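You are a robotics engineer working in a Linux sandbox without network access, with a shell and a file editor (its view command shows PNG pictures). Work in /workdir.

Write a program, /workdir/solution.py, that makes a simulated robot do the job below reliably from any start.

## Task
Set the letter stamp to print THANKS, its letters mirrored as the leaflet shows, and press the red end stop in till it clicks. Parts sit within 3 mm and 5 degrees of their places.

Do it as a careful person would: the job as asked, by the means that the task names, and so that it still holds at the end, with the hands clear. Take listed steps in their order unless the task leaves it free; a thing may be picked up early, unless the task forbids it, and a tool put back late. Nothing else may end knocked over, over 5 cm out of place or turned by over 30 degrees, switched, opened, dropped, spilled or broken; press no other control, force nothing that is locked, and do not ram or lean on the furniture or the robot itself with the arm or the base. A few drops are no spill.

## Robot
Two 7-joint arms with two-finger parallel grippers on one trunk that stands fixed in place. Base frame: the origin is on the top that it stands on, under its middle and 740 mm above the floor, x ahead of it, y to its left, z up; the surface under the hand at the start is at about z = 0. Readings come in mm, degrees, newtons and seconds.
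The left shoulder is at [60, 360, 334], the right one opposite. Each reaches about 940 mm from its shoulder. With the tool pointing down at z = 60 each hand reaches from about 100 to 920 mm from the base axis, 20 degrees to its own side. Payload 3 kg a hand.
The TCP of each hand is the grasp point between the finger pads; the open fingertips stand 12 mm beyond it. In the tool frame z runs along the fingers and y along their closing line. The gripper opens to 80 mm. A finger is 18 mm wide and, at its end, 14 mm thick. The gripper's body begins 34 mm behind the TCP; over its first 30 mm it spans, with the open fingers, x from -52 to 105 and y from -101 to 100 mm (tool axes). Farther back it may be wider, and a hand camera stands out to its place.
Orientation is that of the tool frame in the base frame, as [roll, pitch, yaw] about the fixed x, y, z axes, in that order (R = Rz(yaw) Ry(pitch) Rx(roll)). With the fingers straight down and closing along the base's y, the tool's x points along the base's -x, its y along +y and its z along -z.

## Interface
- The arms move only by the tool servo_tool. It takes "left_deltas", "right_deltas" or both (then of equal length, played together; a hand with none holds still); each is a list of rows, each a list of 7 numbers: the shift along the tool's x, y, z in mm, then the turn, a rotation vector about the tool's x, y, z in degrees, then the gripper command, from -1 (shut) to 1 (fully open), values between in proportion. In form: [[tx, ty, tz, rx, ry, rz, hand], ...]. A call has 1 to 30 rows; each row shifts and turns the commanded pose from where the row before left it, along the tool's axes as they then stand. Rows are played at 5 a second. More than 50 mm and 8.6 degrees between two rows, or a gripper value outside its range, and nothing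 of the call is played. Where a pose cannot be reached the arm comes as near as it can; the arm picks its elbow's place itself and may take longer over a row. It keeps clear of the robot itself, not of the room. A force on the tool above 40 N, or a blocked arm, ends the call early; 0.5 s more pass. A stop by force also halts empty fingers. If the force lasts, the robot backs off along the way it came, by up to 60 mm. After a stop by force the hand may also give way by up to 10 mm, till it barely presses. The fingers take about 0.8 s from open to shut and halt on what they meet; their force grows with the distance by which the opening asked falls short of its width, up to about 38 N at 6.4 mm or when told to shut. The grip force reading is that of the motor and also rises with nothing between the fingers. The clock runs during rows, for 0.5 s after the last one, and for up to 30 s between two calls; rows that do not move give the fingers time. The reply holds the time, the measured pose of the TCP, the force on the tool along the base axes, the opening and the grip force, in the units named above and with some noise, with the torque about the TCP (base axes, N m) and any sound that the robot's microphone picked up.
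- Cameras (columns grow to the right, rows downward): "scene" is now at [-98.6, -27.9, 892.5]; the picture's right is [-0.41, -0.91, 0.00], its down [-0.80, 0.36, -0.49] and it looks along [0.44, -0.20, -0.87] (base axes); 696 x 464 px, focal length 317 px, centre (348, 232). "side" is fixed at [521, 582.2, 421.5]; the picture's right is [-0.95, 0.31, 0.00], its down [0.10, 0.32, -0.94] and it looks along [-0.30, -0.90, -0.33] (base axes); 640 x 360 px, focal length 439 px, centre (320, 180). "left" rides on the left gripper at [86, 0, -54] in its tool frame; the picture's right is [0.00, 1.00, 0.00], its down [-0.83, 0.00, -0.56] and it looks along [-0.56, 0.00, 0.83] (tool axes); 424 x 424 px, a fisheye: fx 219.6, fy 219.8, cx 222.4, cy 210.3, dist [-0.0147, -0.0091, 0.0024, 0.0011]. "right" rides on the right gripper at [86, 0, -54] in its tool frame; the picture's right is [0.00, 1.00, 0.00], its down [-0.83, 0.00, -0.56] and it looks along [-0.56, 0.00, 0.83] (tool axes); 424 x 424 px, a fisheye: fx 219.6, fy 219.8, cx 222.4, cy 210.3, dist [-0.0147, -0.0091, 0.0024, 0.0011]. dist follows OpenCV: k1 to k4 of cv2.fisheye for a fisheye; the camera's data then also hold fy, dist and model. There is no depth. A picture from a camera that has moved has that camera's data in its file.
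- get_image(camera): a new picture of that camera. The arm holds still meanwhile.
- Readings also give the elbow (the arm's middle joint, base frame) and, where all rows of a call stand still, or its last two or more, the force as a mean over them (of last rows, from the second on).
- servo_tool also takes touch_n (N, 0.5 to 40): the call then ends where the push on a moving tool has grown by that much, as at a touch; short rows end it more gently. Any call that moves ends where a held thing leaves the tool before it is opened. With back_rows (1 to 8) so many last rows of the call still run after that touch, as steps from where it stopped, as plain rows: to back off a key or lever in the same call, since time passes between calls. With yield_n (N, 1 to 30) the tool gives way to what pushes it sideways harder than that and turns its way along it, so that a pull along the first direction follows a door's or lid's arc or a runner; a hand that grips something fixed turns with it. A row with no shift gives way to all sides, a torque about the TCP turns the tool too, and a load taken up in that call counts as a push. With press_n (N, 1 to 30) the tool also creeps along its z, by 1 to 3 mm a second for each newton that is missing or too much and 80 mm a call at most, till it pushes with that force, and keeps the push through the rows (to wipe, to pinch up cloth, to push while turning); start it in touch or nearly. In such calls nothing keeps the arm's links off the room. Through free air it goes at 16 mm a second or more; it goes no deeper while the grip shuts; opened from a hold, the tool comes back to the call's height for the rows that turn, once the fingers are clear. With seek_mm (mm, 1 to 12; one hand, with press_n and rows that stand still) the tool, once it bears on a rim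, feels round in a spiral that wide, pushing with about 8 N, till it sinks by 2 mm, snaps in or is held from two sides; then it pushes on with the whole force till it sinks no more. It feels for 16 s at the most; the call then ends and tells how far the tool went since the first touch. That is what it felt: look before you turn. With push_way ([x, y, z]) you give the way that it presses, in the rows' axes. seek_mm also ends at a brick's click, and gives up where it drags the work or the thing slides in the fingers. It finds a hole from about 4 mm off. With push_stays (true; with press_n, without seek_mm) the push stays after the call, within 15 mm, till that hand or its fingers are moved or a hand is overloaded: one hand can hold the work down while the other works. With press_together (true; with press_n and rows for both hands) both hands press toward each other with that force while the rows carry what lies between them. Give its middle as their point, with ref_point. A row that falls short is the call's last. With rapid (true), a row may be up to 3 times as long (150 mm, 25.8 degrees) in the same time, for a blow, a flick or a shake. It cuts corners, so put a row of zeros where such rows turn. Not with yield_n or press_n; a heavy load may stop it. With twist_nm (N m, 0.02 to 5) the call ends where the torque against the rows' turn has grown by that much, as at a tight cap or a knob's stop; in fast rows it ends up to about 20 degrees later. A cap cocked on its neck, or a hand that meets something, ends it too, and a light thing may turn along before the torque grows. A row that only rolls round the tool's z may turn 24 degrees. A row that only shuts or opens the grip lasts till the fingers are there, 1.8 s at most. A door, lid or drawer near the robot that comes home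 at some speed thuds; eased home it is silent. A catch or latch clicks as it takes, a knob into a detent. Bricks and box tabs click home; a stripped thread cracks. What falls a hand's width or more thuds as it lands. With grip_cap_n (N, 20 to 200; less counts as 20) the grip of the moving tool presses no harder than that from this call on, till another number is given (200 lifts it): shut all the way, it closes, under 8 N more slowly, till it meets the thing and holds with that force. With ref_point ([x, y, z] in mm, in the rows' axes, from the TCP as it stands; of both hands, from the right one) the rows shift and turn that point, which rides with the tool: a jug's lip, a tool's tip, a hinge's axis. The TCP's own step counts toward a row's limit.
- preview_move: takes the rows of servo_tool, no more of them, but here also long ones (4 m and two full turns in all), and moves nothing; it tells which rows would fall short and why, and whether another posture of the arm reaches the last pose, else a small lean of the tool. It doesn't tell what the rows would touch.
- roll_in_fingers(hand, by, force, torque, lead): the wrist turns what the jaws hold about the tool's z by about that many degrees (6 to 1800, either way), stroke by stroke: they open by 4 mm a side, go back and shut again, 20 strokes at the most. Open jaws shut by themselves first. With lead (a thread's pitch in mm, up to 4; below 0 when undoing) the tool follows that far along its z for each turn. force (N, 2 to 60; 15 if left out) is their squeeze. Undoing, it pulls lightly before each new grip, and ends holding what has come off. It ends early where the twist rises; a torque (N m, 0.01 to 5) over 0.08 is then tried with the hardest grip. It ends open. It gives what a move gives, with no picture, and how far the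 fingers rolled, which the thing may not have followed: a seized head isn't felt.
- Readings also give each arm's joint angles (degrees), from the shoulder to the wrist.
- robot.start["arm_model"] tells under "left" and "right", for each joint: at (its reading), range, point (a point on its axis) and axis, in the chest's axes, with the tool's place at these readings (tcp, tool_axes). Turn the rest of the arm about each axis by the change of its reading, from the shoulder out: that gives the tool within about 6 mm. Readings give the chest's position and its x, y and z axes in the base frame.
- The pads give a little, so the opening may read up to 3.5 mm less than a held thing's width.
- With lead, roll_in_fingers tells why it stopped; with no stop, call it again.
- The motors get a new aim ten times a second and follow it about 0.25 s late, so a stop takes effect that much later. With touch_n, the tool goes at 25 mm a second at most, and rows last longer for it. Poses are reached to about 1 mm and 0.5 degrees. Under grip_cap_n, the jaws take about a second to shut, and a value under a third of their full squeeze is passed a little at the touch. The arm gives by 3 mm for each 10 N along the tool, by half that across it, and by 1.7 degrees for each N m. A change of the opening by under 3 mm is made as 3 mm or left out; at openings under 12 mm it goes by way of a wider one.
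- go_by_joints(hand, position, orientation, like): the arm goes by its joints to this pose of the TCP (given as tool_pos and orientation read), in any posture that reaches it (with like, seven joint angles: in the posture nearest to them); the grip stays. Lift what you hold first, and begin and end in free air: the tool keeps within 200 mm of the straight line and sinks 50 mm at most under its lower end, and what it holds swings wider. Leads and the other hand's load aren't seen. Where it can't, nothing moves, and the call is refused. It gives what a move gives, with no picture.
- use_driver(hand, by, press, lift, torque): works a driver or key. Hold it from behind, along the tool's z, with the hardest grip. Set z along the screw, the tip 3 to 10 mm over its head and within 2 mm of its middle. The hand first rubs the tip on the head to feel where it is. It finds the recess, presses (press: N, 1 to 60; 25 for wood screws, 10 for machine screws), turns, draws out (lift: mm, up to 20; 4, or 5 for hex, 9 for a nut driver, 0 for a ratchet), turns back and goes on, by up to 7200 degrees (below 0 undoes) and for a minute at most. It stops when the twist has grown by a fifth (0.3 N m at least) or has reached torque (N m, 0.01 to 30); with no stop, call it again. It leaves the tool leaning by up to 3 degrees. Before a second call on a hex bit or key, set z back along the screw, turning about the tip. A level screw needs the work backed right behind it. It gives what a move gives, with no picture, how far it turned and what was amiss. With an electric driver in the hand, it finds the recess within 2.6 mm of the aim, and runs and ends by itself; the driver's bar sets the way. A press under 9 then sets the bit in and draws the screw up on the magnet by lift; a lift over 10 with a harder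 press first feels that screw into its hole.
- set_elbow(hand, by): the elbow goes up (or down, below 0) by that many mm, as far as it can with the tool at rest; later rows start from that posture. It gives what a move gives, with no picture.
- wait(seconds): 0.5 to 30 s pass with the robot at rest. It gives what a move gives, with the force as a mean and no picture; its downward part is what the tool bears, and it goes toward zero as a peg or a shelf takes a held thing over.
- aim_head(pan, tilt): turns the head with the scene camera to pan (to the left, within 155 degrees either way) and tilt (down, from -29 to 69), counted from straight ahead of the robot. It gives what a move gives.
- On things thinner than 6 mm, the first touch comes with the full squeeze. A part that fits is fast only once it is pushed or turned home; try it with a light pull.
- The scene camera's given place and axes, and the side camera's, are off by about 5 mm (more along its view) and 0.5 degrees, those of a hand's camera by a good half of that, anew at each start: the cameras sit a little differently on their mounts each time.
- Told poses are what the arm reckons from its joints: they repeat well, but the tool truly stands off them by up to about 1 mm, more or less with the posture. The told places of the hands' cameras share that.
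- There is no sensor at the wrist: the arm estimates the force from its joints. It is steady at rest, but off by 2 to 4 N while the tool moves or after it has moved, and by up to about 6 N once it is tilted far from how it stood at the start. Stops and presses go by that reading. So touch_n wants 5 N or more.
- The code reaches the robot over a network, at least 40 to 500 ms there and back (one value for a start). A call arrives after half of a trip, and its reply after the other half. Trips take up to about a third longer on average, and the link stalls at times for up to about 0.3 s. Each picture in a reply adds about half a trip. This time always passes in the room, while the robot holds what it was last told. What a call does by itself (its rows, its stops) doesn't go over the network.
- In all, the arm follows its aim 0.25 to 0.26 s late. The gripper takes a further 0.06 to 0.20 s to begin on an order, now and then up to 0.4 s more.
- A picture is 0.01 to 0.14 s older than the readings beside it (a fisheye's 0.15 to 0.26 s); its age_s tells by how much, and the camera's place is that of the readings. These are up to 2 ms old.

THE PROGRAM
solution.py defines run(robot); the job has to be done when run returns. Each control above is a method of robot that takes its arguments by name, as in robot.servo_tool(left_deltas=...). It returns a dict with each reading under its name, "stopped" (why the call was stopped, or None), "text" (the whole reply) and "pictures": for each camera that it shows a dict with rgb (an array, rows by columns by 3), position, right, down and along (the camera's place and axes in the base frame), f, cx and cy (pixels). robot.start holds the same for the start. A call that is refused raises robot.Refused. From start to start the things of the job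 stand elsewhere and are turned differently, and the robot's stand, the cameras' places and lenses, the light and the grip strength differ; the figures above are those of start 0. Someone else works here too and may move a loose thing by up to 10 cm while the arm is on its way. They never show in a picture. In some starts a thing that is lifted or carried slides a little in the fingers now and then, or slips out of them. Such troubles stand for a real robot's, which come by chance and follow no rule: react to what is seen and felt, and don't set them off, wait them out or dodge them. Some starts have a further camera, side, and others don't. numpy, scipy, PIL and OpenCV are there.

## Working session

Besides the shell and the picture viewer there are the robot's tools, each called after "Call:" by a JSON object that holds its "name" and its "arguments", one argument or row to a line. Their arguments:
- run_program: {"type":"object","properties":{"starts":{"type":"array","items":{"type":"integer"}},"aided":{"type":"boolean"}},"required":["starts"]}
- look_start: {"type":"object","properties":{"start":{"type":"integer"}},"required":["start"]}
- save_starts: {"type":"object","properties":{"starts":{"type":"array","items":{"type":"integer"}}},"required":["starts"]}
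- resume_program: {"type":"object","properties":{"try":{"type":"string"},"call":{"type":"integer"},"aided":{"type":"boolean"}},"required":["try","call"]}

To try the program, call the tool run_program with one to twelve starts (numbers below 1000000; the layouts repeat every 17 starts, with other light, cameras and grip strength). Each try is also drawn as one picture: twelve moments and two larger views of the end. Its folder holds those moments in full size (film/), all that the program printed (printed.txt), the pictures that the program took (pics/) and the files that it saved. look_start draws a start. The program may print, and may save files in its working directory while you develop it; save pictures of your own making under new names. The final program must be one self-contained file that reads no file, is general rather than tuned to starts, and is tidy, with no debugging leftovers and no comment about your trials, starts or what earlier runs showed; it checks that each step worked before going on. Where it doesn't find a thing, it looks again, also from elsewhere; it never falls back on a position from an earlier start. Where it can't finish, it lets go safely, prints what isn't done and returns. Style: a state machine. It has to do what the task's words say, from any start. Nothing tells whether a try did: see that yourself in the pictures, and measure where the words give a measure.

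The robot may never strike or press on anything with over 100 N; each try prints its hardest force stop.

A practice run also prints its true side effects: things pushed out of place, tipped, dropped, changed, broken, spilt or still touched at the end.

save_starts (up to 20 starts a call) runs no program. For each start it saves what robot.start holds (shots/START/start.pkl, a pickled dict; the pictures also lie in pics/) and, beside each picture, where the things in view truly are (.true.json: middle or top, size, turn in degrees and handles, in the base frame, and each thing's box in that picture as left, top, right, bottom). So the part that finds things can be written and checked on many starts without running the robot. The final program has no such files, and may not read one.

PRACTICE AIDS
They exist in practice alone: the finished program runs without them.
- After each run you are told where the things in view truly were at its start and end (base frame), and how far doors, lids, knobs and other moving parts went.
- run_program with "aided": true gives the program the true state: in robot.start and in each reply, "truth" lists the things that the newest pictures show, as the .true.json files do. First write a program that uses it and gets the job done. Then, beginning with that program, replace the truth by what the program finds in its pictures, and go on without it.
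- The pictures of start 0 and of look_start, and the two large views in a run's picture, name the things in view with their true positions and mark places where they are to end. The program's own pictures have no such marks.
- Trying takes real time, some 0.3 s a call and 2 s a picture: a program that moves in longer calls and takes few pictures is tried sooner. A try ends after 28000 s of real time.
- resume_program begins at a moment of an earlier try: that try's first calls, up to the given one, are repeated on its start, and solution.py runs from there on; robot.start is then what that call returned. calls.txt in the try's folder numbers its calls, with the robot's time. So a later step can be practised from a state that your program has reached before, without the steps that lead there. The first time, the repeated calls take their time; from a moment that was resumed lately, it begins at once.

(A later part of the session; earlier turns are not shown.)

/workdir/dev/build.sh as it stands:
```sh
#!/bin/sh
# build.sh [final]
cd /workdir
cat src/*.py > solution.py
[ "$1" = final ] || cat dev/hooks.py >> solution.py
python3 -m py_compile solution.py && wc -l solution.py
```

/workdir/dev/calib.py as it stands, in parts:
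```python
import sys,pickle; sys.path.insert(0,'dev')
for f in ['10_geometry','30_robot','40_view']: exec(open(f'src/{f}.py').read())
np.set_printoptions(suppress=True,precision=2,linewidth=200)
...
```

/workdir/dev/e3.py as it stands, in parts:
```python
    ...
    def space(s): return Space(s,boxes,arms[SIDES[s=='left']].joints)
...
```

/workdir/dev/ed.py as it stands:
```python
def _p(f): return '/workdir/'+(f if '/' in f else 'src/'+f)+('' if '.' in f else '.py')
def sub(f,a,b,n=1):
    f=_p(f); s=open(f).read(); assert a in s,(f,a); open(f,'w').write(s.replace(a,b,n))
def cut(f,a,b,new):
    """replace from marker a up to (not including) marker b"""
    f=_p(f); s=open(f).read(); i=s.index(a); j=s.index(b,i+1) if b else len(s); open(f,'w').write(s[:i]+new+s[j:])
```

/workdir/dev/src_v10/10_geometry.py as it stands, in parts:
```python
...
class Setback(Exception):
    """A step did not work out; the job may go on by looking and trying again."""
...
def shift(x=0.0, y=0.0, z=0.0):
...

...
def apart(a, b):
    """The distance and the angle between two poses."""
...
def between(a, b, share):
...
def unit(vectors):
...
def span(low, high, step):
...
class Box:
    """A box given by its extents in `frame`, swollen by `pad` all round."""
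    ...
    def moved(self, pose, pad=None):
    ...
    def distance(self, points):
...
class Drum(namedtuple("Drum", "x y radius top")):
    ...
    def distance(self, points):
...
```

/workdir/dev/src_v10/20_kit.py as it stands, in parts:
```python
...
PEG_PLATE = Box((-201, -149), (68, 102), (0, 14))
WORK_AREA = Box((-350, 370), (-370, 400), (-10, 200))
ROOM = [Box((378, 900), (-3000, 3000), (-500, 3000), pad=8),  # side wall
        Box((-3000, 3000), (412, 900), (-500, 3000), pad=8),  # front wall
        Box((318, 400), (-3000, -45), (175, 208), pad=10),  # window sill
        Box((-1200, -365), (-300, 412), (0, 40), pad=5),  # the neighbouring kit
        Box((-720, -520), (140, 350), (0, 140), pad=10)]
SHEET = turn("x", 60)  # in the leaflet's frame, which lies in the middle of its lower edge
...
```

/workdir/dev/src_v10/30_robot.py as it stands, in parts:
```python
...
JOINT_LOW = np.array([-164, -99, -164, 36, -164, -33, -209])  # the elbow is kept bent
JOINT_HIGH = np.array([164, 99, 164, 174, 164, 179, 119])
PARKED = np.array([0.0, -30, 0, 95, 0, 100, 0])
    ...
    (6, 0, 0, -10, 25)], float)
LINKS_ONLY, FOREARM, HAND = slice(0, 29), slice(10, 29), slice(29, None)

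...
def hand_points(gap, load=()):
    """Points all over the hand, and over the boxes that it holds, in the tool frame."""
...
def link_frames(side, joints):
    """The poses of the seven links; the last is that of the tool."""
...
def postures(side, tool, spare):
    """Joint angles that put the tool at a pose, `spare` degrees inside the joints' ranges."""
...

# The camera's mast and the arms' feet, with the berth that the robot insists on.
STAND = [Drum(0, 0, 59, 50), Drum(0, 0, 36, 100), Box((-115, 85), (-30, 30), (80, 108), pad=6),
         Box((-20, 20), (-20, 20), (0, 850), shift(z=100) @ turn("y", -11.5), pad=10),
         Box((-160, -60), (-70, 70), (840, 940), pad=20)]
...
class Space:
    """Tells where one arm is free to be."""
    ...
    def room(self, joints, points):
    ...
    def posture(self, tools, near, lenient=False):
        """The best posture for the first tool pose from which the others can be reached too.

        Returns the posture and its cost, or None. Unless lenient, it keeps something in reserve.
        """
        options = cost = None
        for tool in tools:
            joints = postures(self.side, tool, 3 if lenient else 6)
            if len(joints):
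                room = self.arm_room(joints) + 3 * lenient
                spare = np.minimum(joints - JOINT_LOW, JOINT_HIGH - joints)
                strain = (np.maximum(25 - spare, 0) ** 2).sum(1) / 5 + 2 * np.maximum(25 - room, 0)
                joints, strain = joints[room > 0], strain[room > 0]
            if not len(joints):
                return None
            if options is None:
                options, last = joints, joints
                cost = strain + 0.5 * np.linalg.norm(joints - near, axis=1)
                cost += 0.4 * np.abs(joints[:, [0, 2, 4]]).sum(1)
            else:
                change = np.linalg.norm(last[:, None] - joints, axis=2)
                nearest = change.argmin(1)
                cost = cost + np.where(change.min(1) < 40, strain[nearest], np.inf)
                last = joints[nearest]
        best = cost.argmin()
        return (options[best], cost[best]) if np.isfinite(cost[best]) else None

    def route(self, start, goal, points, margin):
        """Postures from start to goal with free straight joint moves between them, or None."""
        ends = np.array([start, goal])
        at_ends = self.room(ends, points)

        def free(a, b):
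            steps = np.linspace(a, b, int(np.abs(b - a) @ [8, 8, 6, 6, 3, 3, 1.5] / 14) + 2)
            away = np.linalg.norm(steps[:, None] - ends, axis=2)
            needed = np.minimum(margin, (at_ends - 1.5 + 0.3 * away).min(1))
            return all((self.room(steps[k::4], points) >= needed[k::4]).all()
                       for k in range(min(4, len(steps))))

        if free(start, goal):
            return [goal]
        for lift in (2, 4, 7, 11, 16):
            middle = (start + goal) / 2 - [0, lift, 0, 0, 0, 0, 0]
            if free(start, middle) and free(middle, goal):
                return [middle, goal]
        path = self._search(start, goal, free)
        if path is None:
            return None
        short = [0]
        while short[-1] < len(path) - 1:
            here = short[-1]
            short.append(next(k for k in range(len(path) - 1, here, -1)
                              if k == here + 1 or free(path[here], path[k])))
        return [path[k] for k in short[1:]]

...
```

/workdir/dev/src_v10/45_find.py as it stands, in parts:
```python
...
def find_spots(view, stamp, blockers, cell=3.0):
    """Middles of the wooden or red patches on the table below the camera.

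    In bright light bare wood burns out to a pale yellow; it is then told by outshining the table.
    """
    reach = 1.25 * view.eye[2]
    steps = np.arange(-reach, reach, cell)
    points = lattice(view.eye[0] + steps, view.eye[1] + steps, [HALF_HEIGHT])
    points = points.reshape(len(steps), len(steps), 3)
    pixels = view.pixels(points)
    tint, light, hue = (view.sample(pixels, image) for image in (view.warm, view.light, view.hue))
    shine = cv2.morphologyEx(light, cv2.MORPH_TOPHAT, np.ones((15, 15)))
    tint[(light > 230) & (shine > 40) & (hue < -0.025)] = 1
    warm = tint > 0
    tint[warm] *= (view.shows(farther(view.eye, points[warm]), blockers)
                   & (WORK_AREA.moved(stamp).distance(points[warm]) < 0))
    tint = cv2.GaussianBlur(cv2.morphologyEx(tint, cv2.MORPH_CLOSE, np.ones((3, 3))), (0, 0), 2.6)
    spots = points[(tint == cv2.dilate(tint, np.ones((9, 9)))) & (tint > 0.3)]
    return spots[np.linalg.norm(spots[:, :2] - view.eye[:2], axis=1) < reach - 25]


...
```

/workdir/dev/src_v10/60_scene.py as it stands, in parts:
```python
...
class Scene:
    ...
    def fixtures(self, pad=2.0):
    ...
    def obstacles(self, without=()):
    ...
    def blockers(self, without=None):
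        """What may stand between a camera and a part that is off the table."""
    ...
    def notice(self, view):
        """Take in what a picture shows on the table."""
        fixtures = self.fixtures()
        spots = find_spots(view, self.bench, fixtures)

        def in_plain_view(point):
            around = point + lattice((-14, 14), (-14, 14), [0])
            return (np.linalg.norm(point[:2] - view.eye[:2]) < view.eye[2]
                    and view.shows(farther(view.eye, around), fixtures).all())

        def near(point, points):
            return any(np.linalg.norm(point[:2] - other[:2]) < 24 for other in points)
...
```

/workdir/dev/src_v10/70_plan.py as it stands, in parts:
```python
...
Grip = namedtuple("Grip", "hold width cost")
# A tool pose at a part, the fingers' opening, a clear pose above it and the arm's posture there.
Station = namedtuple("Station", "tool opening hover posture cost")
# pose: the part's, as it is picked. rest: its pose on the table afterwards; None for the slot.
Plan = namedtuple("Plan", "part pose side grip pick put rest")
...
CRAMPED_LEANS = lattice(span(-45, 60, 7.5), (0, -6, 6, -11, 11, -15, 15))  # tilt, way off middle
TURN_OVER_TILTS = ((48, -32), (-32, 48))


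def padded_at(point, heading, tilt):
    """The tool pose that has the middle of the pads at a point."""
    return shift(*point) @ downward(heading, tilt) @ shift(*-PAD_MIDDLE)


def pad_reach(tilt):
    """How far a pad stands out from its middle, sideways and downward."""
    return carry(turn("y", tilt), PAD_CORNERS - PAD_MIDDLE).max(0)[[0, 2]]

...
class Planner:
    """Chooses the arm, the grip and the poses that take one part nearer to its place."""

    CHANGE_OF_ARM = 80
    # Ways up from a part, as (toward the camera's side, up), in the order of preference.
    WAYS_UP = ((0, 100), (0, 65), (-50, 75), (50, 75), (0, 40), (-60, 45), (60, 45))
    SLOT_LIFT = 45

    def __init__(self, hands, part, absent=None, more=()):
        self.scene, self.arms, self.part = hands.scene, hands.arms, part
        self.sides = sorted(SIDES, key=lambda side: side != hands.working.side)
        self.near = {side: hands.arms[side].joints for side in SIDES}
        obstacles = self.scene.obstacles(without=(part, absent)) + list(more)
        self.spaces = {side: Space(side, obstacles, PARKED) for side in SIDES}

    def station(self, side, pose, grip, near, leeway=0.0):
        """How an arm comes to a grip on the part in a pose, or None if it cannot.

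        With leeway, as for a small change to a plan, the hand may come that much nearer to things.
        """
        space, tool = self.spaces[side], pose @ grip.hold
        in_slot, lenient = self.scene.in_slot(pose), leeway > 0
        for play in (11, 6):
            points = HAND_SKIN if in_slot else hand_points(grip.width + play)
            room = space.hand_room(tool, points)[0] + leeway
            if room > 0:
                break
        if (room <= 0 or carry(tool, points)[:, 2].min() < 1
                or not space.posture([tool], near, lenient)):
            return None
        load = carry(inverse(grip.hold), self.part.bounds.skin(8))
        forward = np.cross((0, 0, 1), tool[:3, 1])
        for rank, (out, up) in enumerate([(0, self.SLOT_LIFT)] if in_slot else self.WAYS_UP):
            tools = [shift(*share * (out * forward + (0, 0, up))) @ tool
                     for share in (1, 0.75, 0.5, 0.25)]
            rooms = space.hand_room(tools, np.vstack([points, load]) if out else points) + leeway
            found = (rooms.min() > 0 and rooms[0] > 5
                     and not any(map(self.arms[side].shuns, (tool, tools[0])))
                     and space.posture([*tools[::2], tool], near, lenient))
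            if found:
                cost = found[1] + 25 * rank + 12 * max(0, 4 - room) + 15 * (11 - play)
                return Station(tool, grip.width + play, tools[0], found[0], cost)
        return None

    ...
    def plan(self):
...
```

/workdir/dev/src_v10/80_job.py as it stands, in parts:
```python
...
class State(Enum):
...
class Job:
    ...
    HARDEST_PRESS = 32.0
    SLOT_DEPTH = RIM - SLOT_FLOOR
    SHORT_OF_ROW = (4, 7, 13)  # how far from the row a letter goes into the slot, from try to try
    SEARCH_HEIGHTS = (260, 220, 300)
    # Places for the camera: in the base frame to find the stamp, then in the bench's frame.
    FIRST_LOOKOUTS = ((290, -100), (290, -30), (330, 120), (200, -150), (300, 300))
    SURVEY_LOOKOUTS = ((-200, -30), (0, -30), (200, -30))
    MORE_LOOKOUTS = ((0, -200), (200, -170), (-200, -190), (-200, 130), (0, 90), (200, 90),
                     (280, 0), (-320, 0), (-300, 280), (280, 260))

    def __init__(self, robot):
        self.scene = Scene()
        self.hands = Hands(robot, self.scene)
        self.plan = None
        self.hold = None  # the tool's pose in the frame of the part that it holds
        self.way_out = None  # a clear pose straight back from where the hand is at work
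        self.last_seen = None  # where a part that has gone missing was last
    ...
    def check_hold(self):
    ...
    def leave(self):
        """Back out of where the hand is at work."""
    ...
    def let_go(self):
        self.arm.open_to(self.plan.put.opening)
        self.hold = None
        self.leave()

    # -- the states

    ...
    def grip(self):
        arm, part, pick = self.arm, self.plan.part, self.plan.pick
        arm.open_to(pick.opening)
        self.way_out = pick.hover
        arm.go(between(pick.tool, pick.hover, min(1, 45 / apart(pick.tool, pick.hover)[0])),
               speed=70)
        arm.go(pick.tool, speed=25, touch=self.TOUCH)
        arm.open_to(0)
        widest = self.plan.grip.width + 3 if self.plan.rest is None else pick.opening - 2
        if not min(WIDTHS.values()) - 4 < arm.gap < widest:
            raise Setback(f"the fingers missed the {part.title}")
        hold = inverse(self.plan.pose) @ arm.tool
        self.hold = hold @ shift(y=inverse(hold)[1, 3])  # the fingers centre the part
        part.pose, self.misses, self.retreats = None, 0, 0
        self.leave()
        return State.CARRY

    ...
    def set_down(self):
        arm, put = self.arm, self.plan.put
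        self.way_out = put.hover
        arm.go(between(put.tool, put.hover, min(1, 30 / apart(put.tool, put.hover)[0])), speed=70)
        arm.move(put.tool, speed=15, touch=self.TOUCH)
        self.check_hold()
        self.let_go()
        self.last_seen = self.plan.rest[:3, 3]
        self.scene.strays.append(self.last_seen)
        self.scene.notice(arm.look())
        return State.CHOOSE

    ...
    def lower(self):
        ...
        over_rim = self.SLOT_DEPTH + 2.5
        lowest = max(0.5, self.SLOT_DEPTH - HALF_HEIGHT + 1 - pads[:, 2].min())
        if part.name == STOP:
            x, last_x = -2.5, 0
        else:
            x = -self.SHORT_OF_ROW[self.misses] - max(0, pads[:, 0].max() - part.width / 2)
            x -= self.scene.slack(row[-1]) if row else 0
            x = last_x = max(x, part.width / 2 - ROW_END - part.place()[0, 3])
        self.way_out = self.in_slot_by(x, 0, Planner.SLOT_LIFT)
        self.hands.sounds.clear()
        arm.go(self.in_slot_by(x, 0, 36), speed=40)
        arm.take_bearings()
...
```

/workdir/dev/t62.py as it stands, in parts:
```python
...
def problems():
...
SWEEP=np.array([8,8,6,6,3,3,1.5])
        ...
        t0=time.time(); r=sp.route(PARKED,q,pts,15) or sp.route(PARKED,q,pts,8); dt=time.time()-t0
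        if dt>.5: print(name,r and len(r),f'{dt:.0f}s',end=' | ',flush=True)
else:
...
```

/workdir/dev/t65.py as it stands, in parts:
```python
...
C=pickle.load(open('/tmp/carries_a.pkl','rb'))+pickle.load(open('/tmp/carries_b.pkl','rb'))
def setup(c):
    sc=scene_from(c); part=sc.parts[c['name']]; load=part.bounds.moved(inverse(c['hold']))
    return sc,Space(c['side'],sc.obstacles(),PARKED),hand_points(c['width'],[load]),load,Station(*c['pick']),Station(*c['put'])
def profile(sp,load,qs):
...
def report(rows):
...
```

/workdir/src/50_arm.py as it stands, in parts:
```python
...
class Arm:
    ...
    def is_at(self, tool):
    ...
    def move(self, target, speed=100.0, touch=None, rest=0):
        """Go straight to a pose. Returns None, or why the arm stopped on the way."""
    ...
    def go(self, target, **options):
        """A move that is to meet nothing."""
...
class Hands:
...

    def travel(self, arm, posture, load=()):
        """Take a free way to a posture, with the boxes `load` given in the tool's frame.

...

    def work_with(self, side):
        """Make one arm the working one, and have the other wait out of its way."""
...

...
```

```bash
cd /workdir && python3 - <<'EOF'
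exec(open('/workdir/dev/ed.py').read())
sub('30_robot','''

# The camera's mast and''','''

def posture_near(side, tool, near):
    """The posture for a tool pose that is most like a given one; that one if there is none."""
    return min(postures(side, tool, 3), key=lambda joints: np.linalg.norm(joints - near),
               default=near)


# The camera's mast and''')
sub('30_robot','''LINKS_ONLY, FOREARM''','''SWEEP = np.array([8, 8, 6, 6, 3, 3, 1.5])  # how far a degree of each joint moves the hand
LINKS_ONLY, FOREARM''')
cut('30_robot','    def route(self',None,'''

class Router:
    """Finds postures from a start to a goal with free straight joint moves between them."""

    LIFTS = (0, 12, 25, 40, 60, 85)

    def __init__(self, space, start, goal, points, margin):
        self.space, self.points, self.margin = space, points, margin
        self.start, self.goal = self.ends = np.array([start, goal])
        self.room_at_ends = space.room(self.ends, points)

    def clear(self, joints):
        """Which postures keep the margin, or near a tighter end as much of it as they can."""
        away = np.linalg.norm(joints[:, None] - self.ends, axis=2)
        needed = np.minimum(self.margin, (self.room_at_ends - 1.5 + 0.3 * away).min(1))
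        return self.space.room(joints, self.points) >= needed

    @staticmethod
    def steps(a, b):
        return np.linspace(a, b, int(np.abs(np.subtract(b, a)) @ SWEEP / 14) + 2)

    def free(self, a, b):
        steps = self.steps(a, b)
        return all(self.clear(steps[k::4]).all() for k in range(min(4, len(steps))))

    def lowest(self):
        """A way along the straight line that rises no higher than it has to, or None."""
        side, layers = self.space.side, []
        places = np.linspace(*link_frames(side, self.ends)[:, 6, :3, 3], 5)
        for guide, place in zip(np.linspace(*self.ends, 5), places):
            tool = link_frames(side, guide)[6]
            tool[:3, 3] = place
            joints = np.array([posture_near(side, shift(z=lift) @ tool, guide)
                               for lift in self.LIFTS])
            joints = joints[self.clear(joints)]
            layers.append(zip(link_frames(side, joints)[:, 6, 2, 3], joints))
        ways = [(0, [self.start])]
        for layer in [*layers, [(0, self.goal)]]:
            longer = (next(((cost + height, way + [joints]) for cost, way in ways
                            if np.abs(joints - way[-1]).max() < 75 and self.free(way[-1], joints)),
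                           None) for height, joints in layer)
            ways = sorted(filter(None, longer), key=lambda option: option[0])
        for _, way in ways:
            return [b for a, b in zip(way[:-2], way[1:-1])
                    if min(np.abs(b - a).max(), np.abs(b - self.goal).max()) > 3] + [self.goal]
        return None

    def shortest(self):
        """A way in few moves, or None."""
        start, goal = self.ends
        if self.free(start, goal):
            return [goal]
        for lift in (2, 4, 7, 11, 16):
            middle = (start + goal) / 2 - [0, lift, 0, 0, 0, 0, 0]
            if self.free(start, middle) and self.free(middle, goal):
                return [middle, goal]
        path = self._search()
        if path is None:
            return None
        short = [0]
        while short[-1] < len(path) - 1:
            here = short[-1]
            short.append(next(k for k in range(len(path) - 1, here, -1)
                              if k == here + 1 or self.free(path[here], path[k])))
        return [path[k] for k in short[1:]]

    def _search(self):
        """Grow a tree of postures from each end, toward ever bolder detours, till they meet."""
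        random = np.random.default_rng(0)
        start, goal = self.ends
        trees = [[[start]], [[goal]]]
        for attempt in range(600):
            grown, other = trees[attempt % 2], trees[1 - attempt % 2]
            aim = start + random.random() * (goal - start) + [0, -12, 0, 0, 0, 0, 0]
            aim = np.clip(aim + random.normal(0, attempt / 6, 7), JOINT_LOW + 6, JOINT_HIGH - 6)
            branch = min(grown, key=lambda chain: np.linalg.norm(chain[-1] - aim))
            if attempt % 4 > 1:
                aim = branch[-1] + unit(aim - branch[-1] + random.normal(0, 15, 7)) * 15
                aim = np.clip(aim, JOINT_LOW + 6, JOINT_HIGH - 6)
            if not self.free(branch[-1], aim):
                continue
            grown.append(branch + [aim])
            meeting = min(other, key=lambda chain: np.linalg.norm(chain[-1] - aim))
            if self.free(aim, meeting[-1]):
                path = grown[-1] + meeting[::-1]
                return path[::-1] if attempt % 2 else path
        return None

''')
s=open('src/30_robot.py').read().replace("else None\n\n\n\nclass Router","else None\n\n\nclass Router"); open('src/30_robot.py','w').write(s)
EOF
cat > dev/t66.py <<'EOF'
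import sys; _a=sys.argv; sys.argv=['x']; exec(open('/workdir/dev/t65.py').read().replace("Station(*c['pick']),Station(*c['put'])","S0(*c['pick']),S0(*c['put'])")); sys.argv=_a
S0=namedtuple('S0','tool opening hover posture cost')
rows=[]; t0=time.time(); LOW=40
def low(side,s): return posture_near(side,between(s.tool,s.hover,min(1,LOW/apart(s.tool,s.hover)[0])),s.posture)
for c in C[int(sys.argv[1])::2]:
    sc,sp,pts,load,pick,put=setup(c); a=low(sp.side,pick); b=put.posture if c['slot'] else low(sp.side,put)
    R=Router(sp,a,b,pts,15); r=R.lowest()
    if r is None:
        r2=Router(sp,a,b,pts,8).lowest(); r=R.shortest() or Router(sp,a,b,pts,8).shortest(); o=Router(sp,pick.posture,put.posture,pts,15).shortest()
        print('fallback',c['tag'],c['name'][0],c['slot'],R.room_at_ends.round(),(b-a).round(),'m8',r2 and np.round(profile(sp,load,[a,*r2])),'any',r and np.round(profile(sp,load,[a,*r])),'old',o and np.round(profile(sp,load,[pick.posture,*o])))
    if r: rows.append((c['slot'],*profile(sp,load,[a,*r]),len(r)))
report(rows); print(time.time()-t0)
EOF
export OMP_NUM_THREADS=1 OPENBLAS_NUM_THREADS=1; (timeout 570 python3 dev/t66.py 0 > /tmp/a.txt 2>&1 &); timeout 570 python3 dev/t66.py 1; sleep 20; cat /tmp/a.txt; pgrep -af t66
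```

```text
fallback L3 S False [14.  6.] [ -19.   11.   16.    2. -116.   32.  166.] m8 None any [ 84. 170.] old [126. 160.]
fallback L8 K True [26. 14.] [  2.   8.  -5. -31. 102.  69.  32.] m8 None any [179. 283.] old [126. 144.]
fallback L11 H False [20. 10.] [ 5. -6.  0. 13. -1. -7. -6.] m8 [55. 77.] any [60. 81.] old [ 90. 103.]
fallback L11 S True [15. 14.] [ -24.    5.   50.   -6.  -33.   17. -118.] m8 [ 92. 127.] any [161. 233.] old [116. 185.]
fallback L13 K True [16. 14.] [-27.  10.  16. -22.  21.  15. -70.] m8 [ 76. 112.] any [ 87. 142.] old [110. 134.]
fallback L15 H False [4. 1.] [-17. -23.   3.  50.  11. -30.   4.] m8 None any [132. 239.] old [172. 236.]
fallback L16 T True [ 7. 30.] [ 18.  21. -13. -65.  96.  84.  58.] m8 None any [354. 836.] old [265. 386.]
fallback F1004 T False [29.  7.] [  47.  -18.  -18.  -23.   55.   35. -108.] m8 [ 70. 124.] any [ 51. 107.] old [ 81. 101.]
fallback F1005 T False [ 2. 10.] [ -9.  16.   8. -20.  85.  -4. -94.] m8 None any [ 64. 103.] old [ 82. 102.]
fallback F1006 A False [11. 30.] [ -6.   5.  -3.  -7.  29.   7. 196.] m8 [52. 79.] any [ 80. 130.] old [ 88. 105.]
fallback F1008 H False [14.  7.] [-32.  26.  31.   0.  23.  14. 132.] m8 [41. 44.] any [ 82. 174.] old [ 93. 104.]
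fallback F1010 T False [12. 26.] [-62. -38.  10.  78. 171. -39.  70.] m8 None any [152. 211.] old [167. 224.]
fallback F1012 A False [24. 30.] [ 18. -42. -25.  73.  27. -37.  82.] m8 [60. 81.] any [132. 241.] old [186. 334.]
fallback F1013 S False [ 9. 25.] [ -38.    8.   25.   23. -122.  -19.  118.] m8 None any [120. 199.] old [ 55. 104.]
fallback F1016 H False [ 8. 30.] [ 33.  72. -40.  -4. 249. 101. 176.] m8 None any [ 99. 149.] old [ 94. 127.]
fallback F1017 e False [24.  7.] [-104.  -43.  137.   -3.   10.   -4.  212.] m8 None any [131. 196.] old [152. 213.]
fallback F1021 A True [22. 14.] [ 27.  -8. -40. -16.  44.   9. 102.] m8 [ 76. 112.] any [107. 170.] old [111. 135.]
fallback F1027 T False [12. 22.] [-44.  91.  30.   1. 159.   6. 170.] m8 None any [100. 137.] old [141. 177.]
fallback F1029 S False [20. 27.] [ 11.  12.   7. -14.  96.  37. 190.] m8 None any [70. 95.] old [ 94. 105.]
fallback F1030 H False [-7. 30.] [ -82.   11.  140.    8.  -70.   71. -240.] m8 None any None old None
fallback F1031 K False [17. 14.] [  40.  -21.  -17.  -25.   47.   22. -116.] m8 None any [ 71. 155.] old [67. 99.]
fallback F1032 e False [15. -6.] [ 44.   1. -35.  14.  42.   4.   6.] m8 [ 98. 121.] any [44. 62.] old [103. 116.]
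fallback F1035 A False [11. 26.] [ 57.  54. -63.  -5.  87.  68. 138.] m8 None any [118. 169.] old [153. 182.]
fallback F1037 A False [7. 6.] [ -42.  -10.   30.   67. -118.  -12.  188.] m8 None any [108. 164.] old [107. 157.]
fallback F1038 A False [21. 30.] [ -24.   -8.   32.   12.   66.  -38. -166.] m8 None any [50. 56.] old [102. 103.]
fallback F1038 A False [16.  7.] [ -5. -21.  20.  41. -70.  67.  18.] m8 None any [119. 243.] old [192. 300.]
fallback F1039 e False [16.  7.] [  8.   9.   5. -11. -71.  14. -46.] m8 None any [ 98. 164.] old [ 93. 106.]
fallback F1042 A False [4. 7.] [ -28.  -17.   36.   60. -134.   70.  -92.] m8 None any [220. 432.] old [115. 141.]
fallback F1044 T False [ 4. 30.] [ -4. -47. -23.  68.  27. -40. -28.] m8 None any [134. 229.] old [178. 315.]
fallback F1048 S False [29.  7.] [  46.  -15.  -17.  -23.   55.   37. -110.] m8 None any [ 54. 109.] old [ 68. 101.]
slot 76 mean 92.0 peak pct 50/75/90/100 [112. 119. 138. 836.] legs [ 0  0  1  1 71  3]
table 77 mean 73.0 peak pct 50/75/90/100 [102. 128. 183. 432.] legs [ 0  2 13  7 50  5]
171.06723165512085
fallback L0 T False [19.  0.] [ 28.  -8. -30.   9. -18. -10.  82.] m8 None any [55. 71.] old [113. 128.]
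fallback L1 K False [10.  9.] [ -4. -49. -23.  77.  19. -47. -20.] m8 [ 99. 128.] any [110. 174.] old [158. 193.]
fallback L2 A True [30. 14.] [ -29.    2.   39.   -5. -127.  -66. -128.] m8 None any [115. 160.] old [141. 187.]
fallback L5 e True [5. 4.] [-17. -23. -12.  21. 192. -19. 186.] m8 [135. 177.] any [118. 155.] old [119. 149.]
fallback L7 e False [ 7. 19.] [   4.   -3.   -3.    4.    3.   -2. -128.] m8 None any [135. 241.] old [117. 138.]
fallback L10 S True [29. 14.] [-85. -76.  89.   9. -54. 104. 204.] m8 None any [159. 216.] old [202. 269.]
fallback L13 N False [12. 30.] [ -2. -37. -15.  51.  12. -29.  22.] m8 None any [149. 270.] old [101. 111.]
fallback L14 e False [27. -5.] [-73. -58. 100. -16.   3.  30. 166.] m8 None any [160. 231.] old [158. 193.]
fallback F1000 N False [17. 30.] [-78.  29.  56.  22. -70. -15. 116.] m8 [31. 44.] any [53. 97.] old [ 68. 104.]
fallback F1001 S False [12. 30.] [  7.  -5. -11.  -7. 107.   4. 100.] m8 None any [ 89. 143.] old [ 97. 154.]
fallback F1005 T False [10. 13.] [  18.   89.  -74.  -29. -101.   31.  -72.] m8 None any [152. 329.] old None
fallback F1007 T False [24. 26.] [-48.  10.  62. -11. 101.  39. 180.] m8 None any [65. 93.] old [129. 190.]
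fallback F1008 H False [7. 5.] [ 11. -33. -20.  46. -74. -11. 114.] m8 None any [115. 193.] old [128. 170.]
fallback F1009 T False [14.  7.] [101.  80. -86.  -4.  50.  86. 168.] m8 None any [180. 260.] old [252. 390.]
fallback F1012 A False [29.  7.] [  46.  -15.  -17.  -23.   55.   37. -110.] m8 None any [ 54. 109.] old [ 68. 101.]
fallback F1015 A False [17. 21.] [ 65.  47. -88.  -2. 200.  34. 194.] m8 None any [127. 193.] old [134. 168.]
fallback F1018 K False [30. 14.] [ -7. -22.  24.  44. -18.  45. -96.] m8 None any [170. 272.] old None
fallback F1022 T False [16. 23.] [-10. -16.  10.  34. -23. -22. -28.] m8 None any [ 91. 126.] old [118. 136.]
fallback F1025 S False [12.  7.] [-70.  -7.  84.  -3.  57.  81. 164.] m8 None any [62. 87.] old [ 70. 110.]
fallback F1026 H False [14. 30.] [ -8.   5. -13.  -6. 206.  27. 198.] m8 [ 75. 102.] any [38. 45.] old [ 82. 105.]
fallback F1027 T False [26. 24.] [  4.  21. -36.  -4. -78. -89. -58.] m8 None any [ 65. 122.] old [ 71. 103.]
fallback F1027 T True [30. 30.] [ 73.  54. -57.  -4. -57.  76. -66.] m8 [ 58. 112.] any [ 59. 112.] old [ 74. 112.]
fallback F1028 S False [11. 28.] [ 48.  50. -58. -12.  82.  60. 172.] m8 None any [ 83. 131.] old [ 93. 124.]
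fallback F1030 H False [ 6. 25.] [ -34.   14.   30.   26. -137.  -16.   48.] m8 None any [43. 64.] old [ 58. 105.]
fallback F1031 K False [6. 7.] [ 31. -12.  -5.  17. -68.   7. -88.] m8 None any [110. 153.] old [105. 129.]
fallback F1041 e True [21.  4.] [-51. -23.  37.  65. 129.  -3. 152.] m8 [121. 166.] any [158. 193.] old [168. 239.]
fallback F1042 A False [-13.   7.] [ 12.   9.   2.  13. -10.  33. 174.] m8 [ 75. 104.] any [ 79. 134.] old [ 84. 101.]
fallback F1046 T False [24. 28.] [-55.  13.  69. -11.  99.  42. 182.] m8 None any [ 76. 124.] old [119. 165.]
fallback F1047 N False [23. 30.] [ 49.  74. -67. -16. 102.  74. 204.] m8 None any [131. 199.] old [162. 221.]
slot 93 mean 89.0 peak pct 50/75/90/100 [119. 119. 134. 216.] legs [ 0  0  2  3 80  8]
table 61 mean 80.0 peak pct 50/75/90/100 [103. 129. 199. 329.] legs [ 0  1  8  9 33  9  1]
175.5353171825409
```

```bash
cd /workdir && python3 - <<'EOF'
exec(open('/workdir/dev/ed.py').read())
sub('30_robot','''        side, layers = self.space.side, []
''','''        if self.room_at_ends.min() < 2:
            return None
        side, layers = self.space.side, []
''')
cut('50_arm','    def travel(self','    def work_with','''    def router(self, arm, posture, load, margin=15):
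        space = Space(arm.side, self.scene.obstacles(), self.other(arm).joints)
        return Router(space, arm.joints, posture, hand_points(arm.gap, load), margin)

    def travel(self, arm, posture, load=()):
        """Take a free way to a posture, with the boxes `load` given in the tool's frame.

        The way is planned anew whenever the arm has strayed from it.
        """
        goal, too_wide = link_frames(arm.side, posture)[6], np.inf
        for margin in (15, 15, 28, 15, 8, 8):
            if margin < too_wide:
                route = self.router(arm, posture, load, margin).shortest()
                if route is None:
                    too_wide = margin
                elif all(map(arm.swing, route)) or arm.is_at(goal):
                    return
        arm.shunned.append(goal)
        raise Setback(f"the {arm.side} arm has no free way")

''')
cut('70_plan','# A tool pose at a part','# pose: the part','')
sub('70_plan','''TURN_OVER_TILTS = ((48, -32), (-32, 48))
''','''TURN_OVER_TILTS = ((48, -32), (-32, 48))
LOW_LIFT = 45.0  # takes a part clear of the others, on the table or in the slot


class Station(namedtuple("Station", "tool opening hover posture cost")):
    """A tool pose at a part, the fingers' opening, a clear pose above and the posture there."""

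    @property
    def low(self):
        return between(self.tool, self.hover, min(1, LOW_LIFT / apart(self.tool, self.hover)[0]))
''')
sub('70_plan','''    SLOT_LIFT = 45
''','')
sub('70_plan','self.SLOT_LIFT','LOW_LIFT')
sub('80_job','Planner.SLOT_LIFT','LOW_LIFT',9)
sub('80_job','''        arm.go(between(pick.tool, pick.hover, min(1, 45 / apart(pick.tool, pick.hover)[0])),
               speed=70)
''','''        arm.go(pick.low, speed=70)
''')
cut('80_job','''        self.leave()
        return State.CARRY
''','        arm.move(put.tool, speed=15','''        arm.go(pick.low, speed=60)
        return State.CARRY

    def carry(self):
        """Take the part over, as low as may be so that it does not fall far if it slips out."""
        arm, put, load = self.arm, self.plan.put, [self.load]
        self.check_hold()
        route = self.hands.router(arm, posture_near(arm.side, put.low, put.posture), load).lowest()
        if route is None and self.way_out is not None:
            self.leave()
        self.way_out = None
        if route is None or not all(map(arm.swing, route)):
            self.hands.travel(arm, put.posture, load)
        self.check_hold()
        return State.AIM if self.plan.rest is None else State.SET_DOWN

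    def set_down(self):
        arm, put = self.arm, self.plan.put
        self.way_out = put.hover
        arm.go(put.low, speed=70)
''')
# work area and neighbour
sub('20_kit','''WORK_AREA = Box((-350, 370), (-370, 400), (-10, 200))
''','''WORK_AREA = Box((-560, 370), (-370, 400), (-10, 200))
NEIGHBOURS = Box((-1200, -365), (-150, 412), (0, 40), pad=5)  # another kit
''')
sub('20_kit','''        Box((-1200, -365), (-300, 412), (0, 40), pad=5),  # the neighbouring kit
        Box((-720, -520), (140, 350), (0, 140), pad=10)]''','''        NEIGHBOURS, Box((-720, -520), (140, 350), (0, 140), pad=10)]''')
sub('45_find','''                   & (WORK_AREA.moved(stamp).distance(points[warm]) < 0))''','''                   & (WORK_AREA.moved(stamp).distance(points[warm]) < 0)
                   & (NEIGHBOURS.moved(stamp).distance(points[warm]) > 10))''')
sub('60_scene','''        fixtures = self.fixtures()
        spots =''','''        fixtures = self.fixtures() + [box.moved(np.eye(4), 3.0) for box in self.blockers()]
        spots =''')
sub('80_job','(280, 0), (-320, 0), (-300, 280), (280, 260))','(280, 0), (-320, 0), (-380, -230), (-300, 280), (280, 260))')
EOF
sed -n 1,22p src/70_plan.py; cat > dev/t67.py <<'EOF'
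import sys; _a=sys.argv; exec(open('/workdir/dev/t62.py').read().split("SWEEP=np")[0])
def search(self,N,mode,seed=0):
    def reach(a,b):
        steps=self.steps(a,b)
        for k in range(1,len(steps),10):
            ok=self.clear(steps[k:k+10])
            if not ok.all(): return a+0.75*(steps[k+ok.argmin()-1]-a),False
        return b,True
    random=np.random.default_rng(seed); trees=[[[self.start]],[[self.goal]]]
    def grow(tree,aim):
        branch=tree[np.linalg.norm((np.array([c[-1] for c in tree])-aim)*W,axis=1).argmin()]
        end,arrived=reach(branch[-1],aim)
        if arrived or np.abs(end-branch[-1])@SWEEP>20: tree.append(branch+[end]); return end,arrived
        return None,False
    W=SWEEP if 's' in mode else np.sqrt(SWEEP)
    for attempt in range(N):
        grown,other=trees[::1 if attempt%2 else -1]
        if 'b' in mode and attempt%3: grown,other=sorted(trees,key=len)
        r=random.random()
        if r<0.3: aim=grown[random.integers(len(grown))][-1]+random.normal(0,100,7)/SWEEP
        elif r<0.65 or 'u' not in mode: aim=self.start+random.random()*(self.goal-self.start)+[0,-12,0,0,0,0,0]+random.normal(0,min(70,5+attempt/4),7)
        else: aim=random.uniform(JOINT_LOW,JOINT_HIGH)
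        end,_=grow(grown,np.clip(aim,JOINT_LOW+6,JOINT_HIGH-6))
        if end is not None and grow(other,end)[1]: return attempt
P=[p for p in problems() if p[0] in (389,453,99,416) or str(p[0])[0]=='m']
for mode in sys.argv[1:]:
    t0=time.time(); print(mode,[(name,search(Router(sp,PARKED,q,pts,8),2000,mode)) for name,sp,q,pts in P],round(time.time()-t0),flush=True)
EOF
export OMP_NUM_THREADS=1 OPENBLAS_NUM_THREADS=1; (timeout 570 python3 dev/t67.py su sbu > /tmp/a.txt 2>&1 &); timeout 570 python3 dev/t67.py u b; cat /tmp/a.txt; pgrep -af t67
```

```text
# ---------------------------------------------------------------- planning

# hold: the tool's pose in the part's frame. width: of the part between the fingers.
Grip = namedtuple("Grip", "hold width cost")
# pose: the part's, as it is picked. rest: its pose on the table afterwards; None for the slot.
Plan = namedtuple("Plan", "part pose side grip pick put rest")

PAD_CLEARANCE = 2.0
EASY_REACH = 780.0  # from a shoulder to the table
SHIFTING_TILTS = (0, 10, 20, 30, 40, 53, -18, -32)
CRAMPED_LEANS = lattice(span(-45, 60, 7.5), (0, -6, 6, -11, 11, -15, 15))  # tilt, way off middle
TURN_OVER_TILTS = ((48, -32), (-32, 48))
LOW_LIFT = 45.0  # takes a part clear of the others, on the table or in the slot


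class Station(namedtuple("Station", "tool opening hover posture cost")):
    """A tool pose at a part, the fingers' opening, a clear pose above and the posture there."""

    @property
    def low(self):
        return between(self.tool, self.hover, min(1, LOW_LIFT / apart(self.tool, self.hover)[0]))

u [(389, 1933), (416, 29), (453, 1258), (99, None), ('m0', 94), ('m1', None), ('m2', 198), ('m3', None), ('m4', 1890), ('m5', None), ('m6', None), ('m7', None), ('m8', 566)] 217
b [(389, None), (416, 32), (453, 105), (99, 698), ('m0', 54), ('m1', None), ('m2', 278), ('m3', None), ('m4', 1220), ('m5', 1437), ('m6', 737), ('m7', 1236), ('m8', 889)] 140
su [(389, None), (416, 35), (453, 730), (99, None), ('m0', 228), ('m1', None), ('m2', 252), ('m3', None), ('m4', None), ('m5', None), ('m6', 1779), ('m7', None), ('m8', None)] 222
12197 timeout 570 python3 dev/t67.py su sbu
```

```bash
cd /workdir && pkill -f t67.py; python3 - <<'EOF'
exec(open('/workdir/dev/ed.py').read())
cut('30_robot','    def _search(self):',None,'''    def _grow(self, tree, aim):
        """Add a branch that leads toward a posture as far as is free; tells if it got there."""
        tips = np.array([branch[-1] for branch in tree])
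        branch = tree[((tips - aim) ** 2 @ SWEEP).argmin()]
        steps = self.steps(branch[-1], aim)
        for k in range(1, len(steps), 10):
            clear = self.clear(steps[k:k + 10])
            if not clear.all():
                last = (k + clear.argmin() - 1) * 3 // 4
                tree += [branch + [steps[last]]] * int(last > 1)
                return False
        tree.append(branch + [aim])
        return True

    def _search(self):
        """Grow a tree of postures from each end, toward ever bolder detours, till they meet."""
        random = np.random.default_rng(0)
        trees = [[[self.start]], [[self.goal]]]
        for attempt in range(1500):
            grown, other = sorted(trees, key=len, reverse=attempt % 6 == 5)
            if random.random() < 0.3:
                aim = grown[random.integers(len(grown))][-1] + random.normal(0, 100, 7) / SWEEP
            else:
                aim = (self.start + random.random() * (self.goal - self.start)
                       + random.normal((0, -12, 0, 0, 0, 0, 0), min(70, 5 + attempt / 4)))
            size = len(grown)
            self._grow(grown, np.clip(aim, JOINT_LOW + 6, JOINT_HIGH - 6))
            if len(grown) > size and self._grow(other, grown[-1][-1]):
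                return trees[0][-1] + trees[1][-1][-2::-1]
        return None


''')
EOF
cat > dev/t68.py <<'EOF'
import sys; _a=sys.argv; sys.argv=['x']; exec(open('/workdir/dev/t65.py').read()); sys.argv=_a
if sys.argv[1]=='hard':
    exec(open('/workdir/dev/t62.py').read().split("SWEEP=np")[0])
    for name,sp,q,pts in problems():
        t0=time.time(); r=Router(sp,PARKED,q,pts,15).shortest() or Router(sp,PARKED,q,pts,8).shortest(); dt=time.time()-t0
        if dt>1: print(name,r and len(r),f'{dt:.0f}s',end=' | ',flush=True)
else:
    rows=[]; lows=[]; t0=time.time()
    for c in C:
        sc,sp,pts,load,pick,put=setup(c); a=posture_near(sp.side,pick.low,pick.posture); b=posture_near(sp.side,put.low,put.posture)
        r=Router(sp,a,b,pts,15).lowest()
        if r: lows.append((c['slot'],*profile(sp,load,[a,*r]),len(r)))
        else:
            a=pick.posture; r=Router(sp,a,put.posture,pts,15).shortest() or Router(sp,a,put.posture,pts,8).shortest()
            if r is None: print('none',c['tag']); continue
            rows.append((c['slot'],*profile(sp,load,[a,*r]),len(r)))
    report(lows); report(rows); print(time.time()-t0)
EOF
export OMP_NUM_THREADS=1 OPENBLAS_NUM_THREADS=1; (timeout 570 python3 dev/t68.py hard > /tmp/a.txt 2>&1 &); timeout 570 python3 dev/t68.py carry; cat /tmp/a.txt; pgrep -af t68
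```

```text
slot 159 mean 88.0 peak pct 50/75/90/100 [119. 121. 125. 199.] legs [  0   0   0   0 144  15]
table 87 mean 66.0 peak pct 50/75/90/100 [ 82. 108. 132. 133.] legs [ 0  2  0  0 75  9  1]
slot 10 mean 142.0 peak pct 50/75/90/100 [188. 267. 286. 329.] legs [0 0 7 3]
table 52 mean 122.0 peak pct 50/75/90/100 [156. 227. 280. 393.] legs [ 0 13 19 15  5]
203.89728116989136
114 3 1s | 389 None 34s | 416 3 2s | 453 3 5s | 477 3 1s | 99 4 23s | m0 4 1s | m1 None 31s | m2 4 1s | m3 4 6s | m4 None 30s | m5 None 26s | m6 None 27s | 12222 timeout 570 python3 dev/t68.py hard
```

```bash
cd /workdir && pkill -f t68.py; python3 - <<'EOF'
exec(open('/workdir/dev/ed.py').read())
cut('30_robot','    def lowest(self):','    def shortest','''    def _stops(self, share):
        """Clear postures at a share of the way, at various heights, each after its height."""
        side, guide = self.space.side, self.start + share * (self.goal - self.start)
        tool = link_frames(side, guide)[6]
        tool[:3, 3] = [1 - share, share] @ link_frames(side, self.ends)[:, 6, :3, 3]
        joints = np.array([posture_near(side, shift(z=lift) @ tool, guide) for lift in self.LIFTS]
                          + [guide + lean * self.LEAN_BACK for lean in (0, 3, 6)])
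        joints = joints[self.clear(joints) & (np.abs(joints - guide).max(1) < 35)]
        return zip(link_frames(side, joints)[:, 6, 2, 3], joints)

    def lowest(self):
        """A fairly straight way that rises no higher than it has to, or None."""
        if self.room_at_ends.min() < 2:
            return None
        ways = [(0, [self.start])]
        for stops in [*map(self._stops, span(0, 1, 0.25)), [(0, self.goal)]]:
            longer = (next(((cost + height, way + [joints]) for cost, way in ways
                            if self.free(way[-1], joints)), None) for height, joints in stops)
            ways = sorted(filter(None, longer), key=lambda option: option[0])
        for _, way in ways:
            return [joints for joints in way[1:-1]
                    if np.abs(joints - self.ends).max(1).min() > 2] + [self.goal]
        return None

''')
sub('30_robot','''    LIFTS = (0, 12, 25, 40, 60, 85)
''','''    LIFTS = (0, 12, 25, 40, 60, 85)
    LEAN_BACK = np.array([0, -1, 0, 0, 0, 0, 0])  # raises the hand
''')
sub('30_robot','(start + goal) / 2 - [0, lift, 0, 0, 0, 0, 0]','(start + goal) / 2 + lean * self.LEAN_BACK')
sub('30_robot','for lift in (2, 4, 7, 11, 16)','for lean in (2, 4, 7, 11, 16)')
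sub('30_robot','random.normal((0, -12, 0, 0, 0, 0, 0), ','random.normal(12 * self.LEAN_BACK, ')
EOF
export OMP_NUM_THREADS=1 OPENBLAS_NUM_THREADS=1; timeout 570 python3 dev/t68.py carry; dev/build.sh
```

```text
slot 162 mean 86.0 peak pct 50/75/90/100 [120. 121. 129. 199.] legs [  0   0   0   0 130  27   5]
table 95 mean 66.0 peak pct 50/75/90/100 [ 82. 126. 133. 199.] legs [ 0  0  2  0 73 17  3]
slot 7 mean 149.0 peak pct 50/75/90/100 [264. 274. 300. 329.] legs [0 0 4 3]
table 44 mean 122.0 peak pct 50/75/90/100 [159. 253. 281. 393.] legs [ 0  8 17 14  5]
254.01979398727417
2237 solution.py
```

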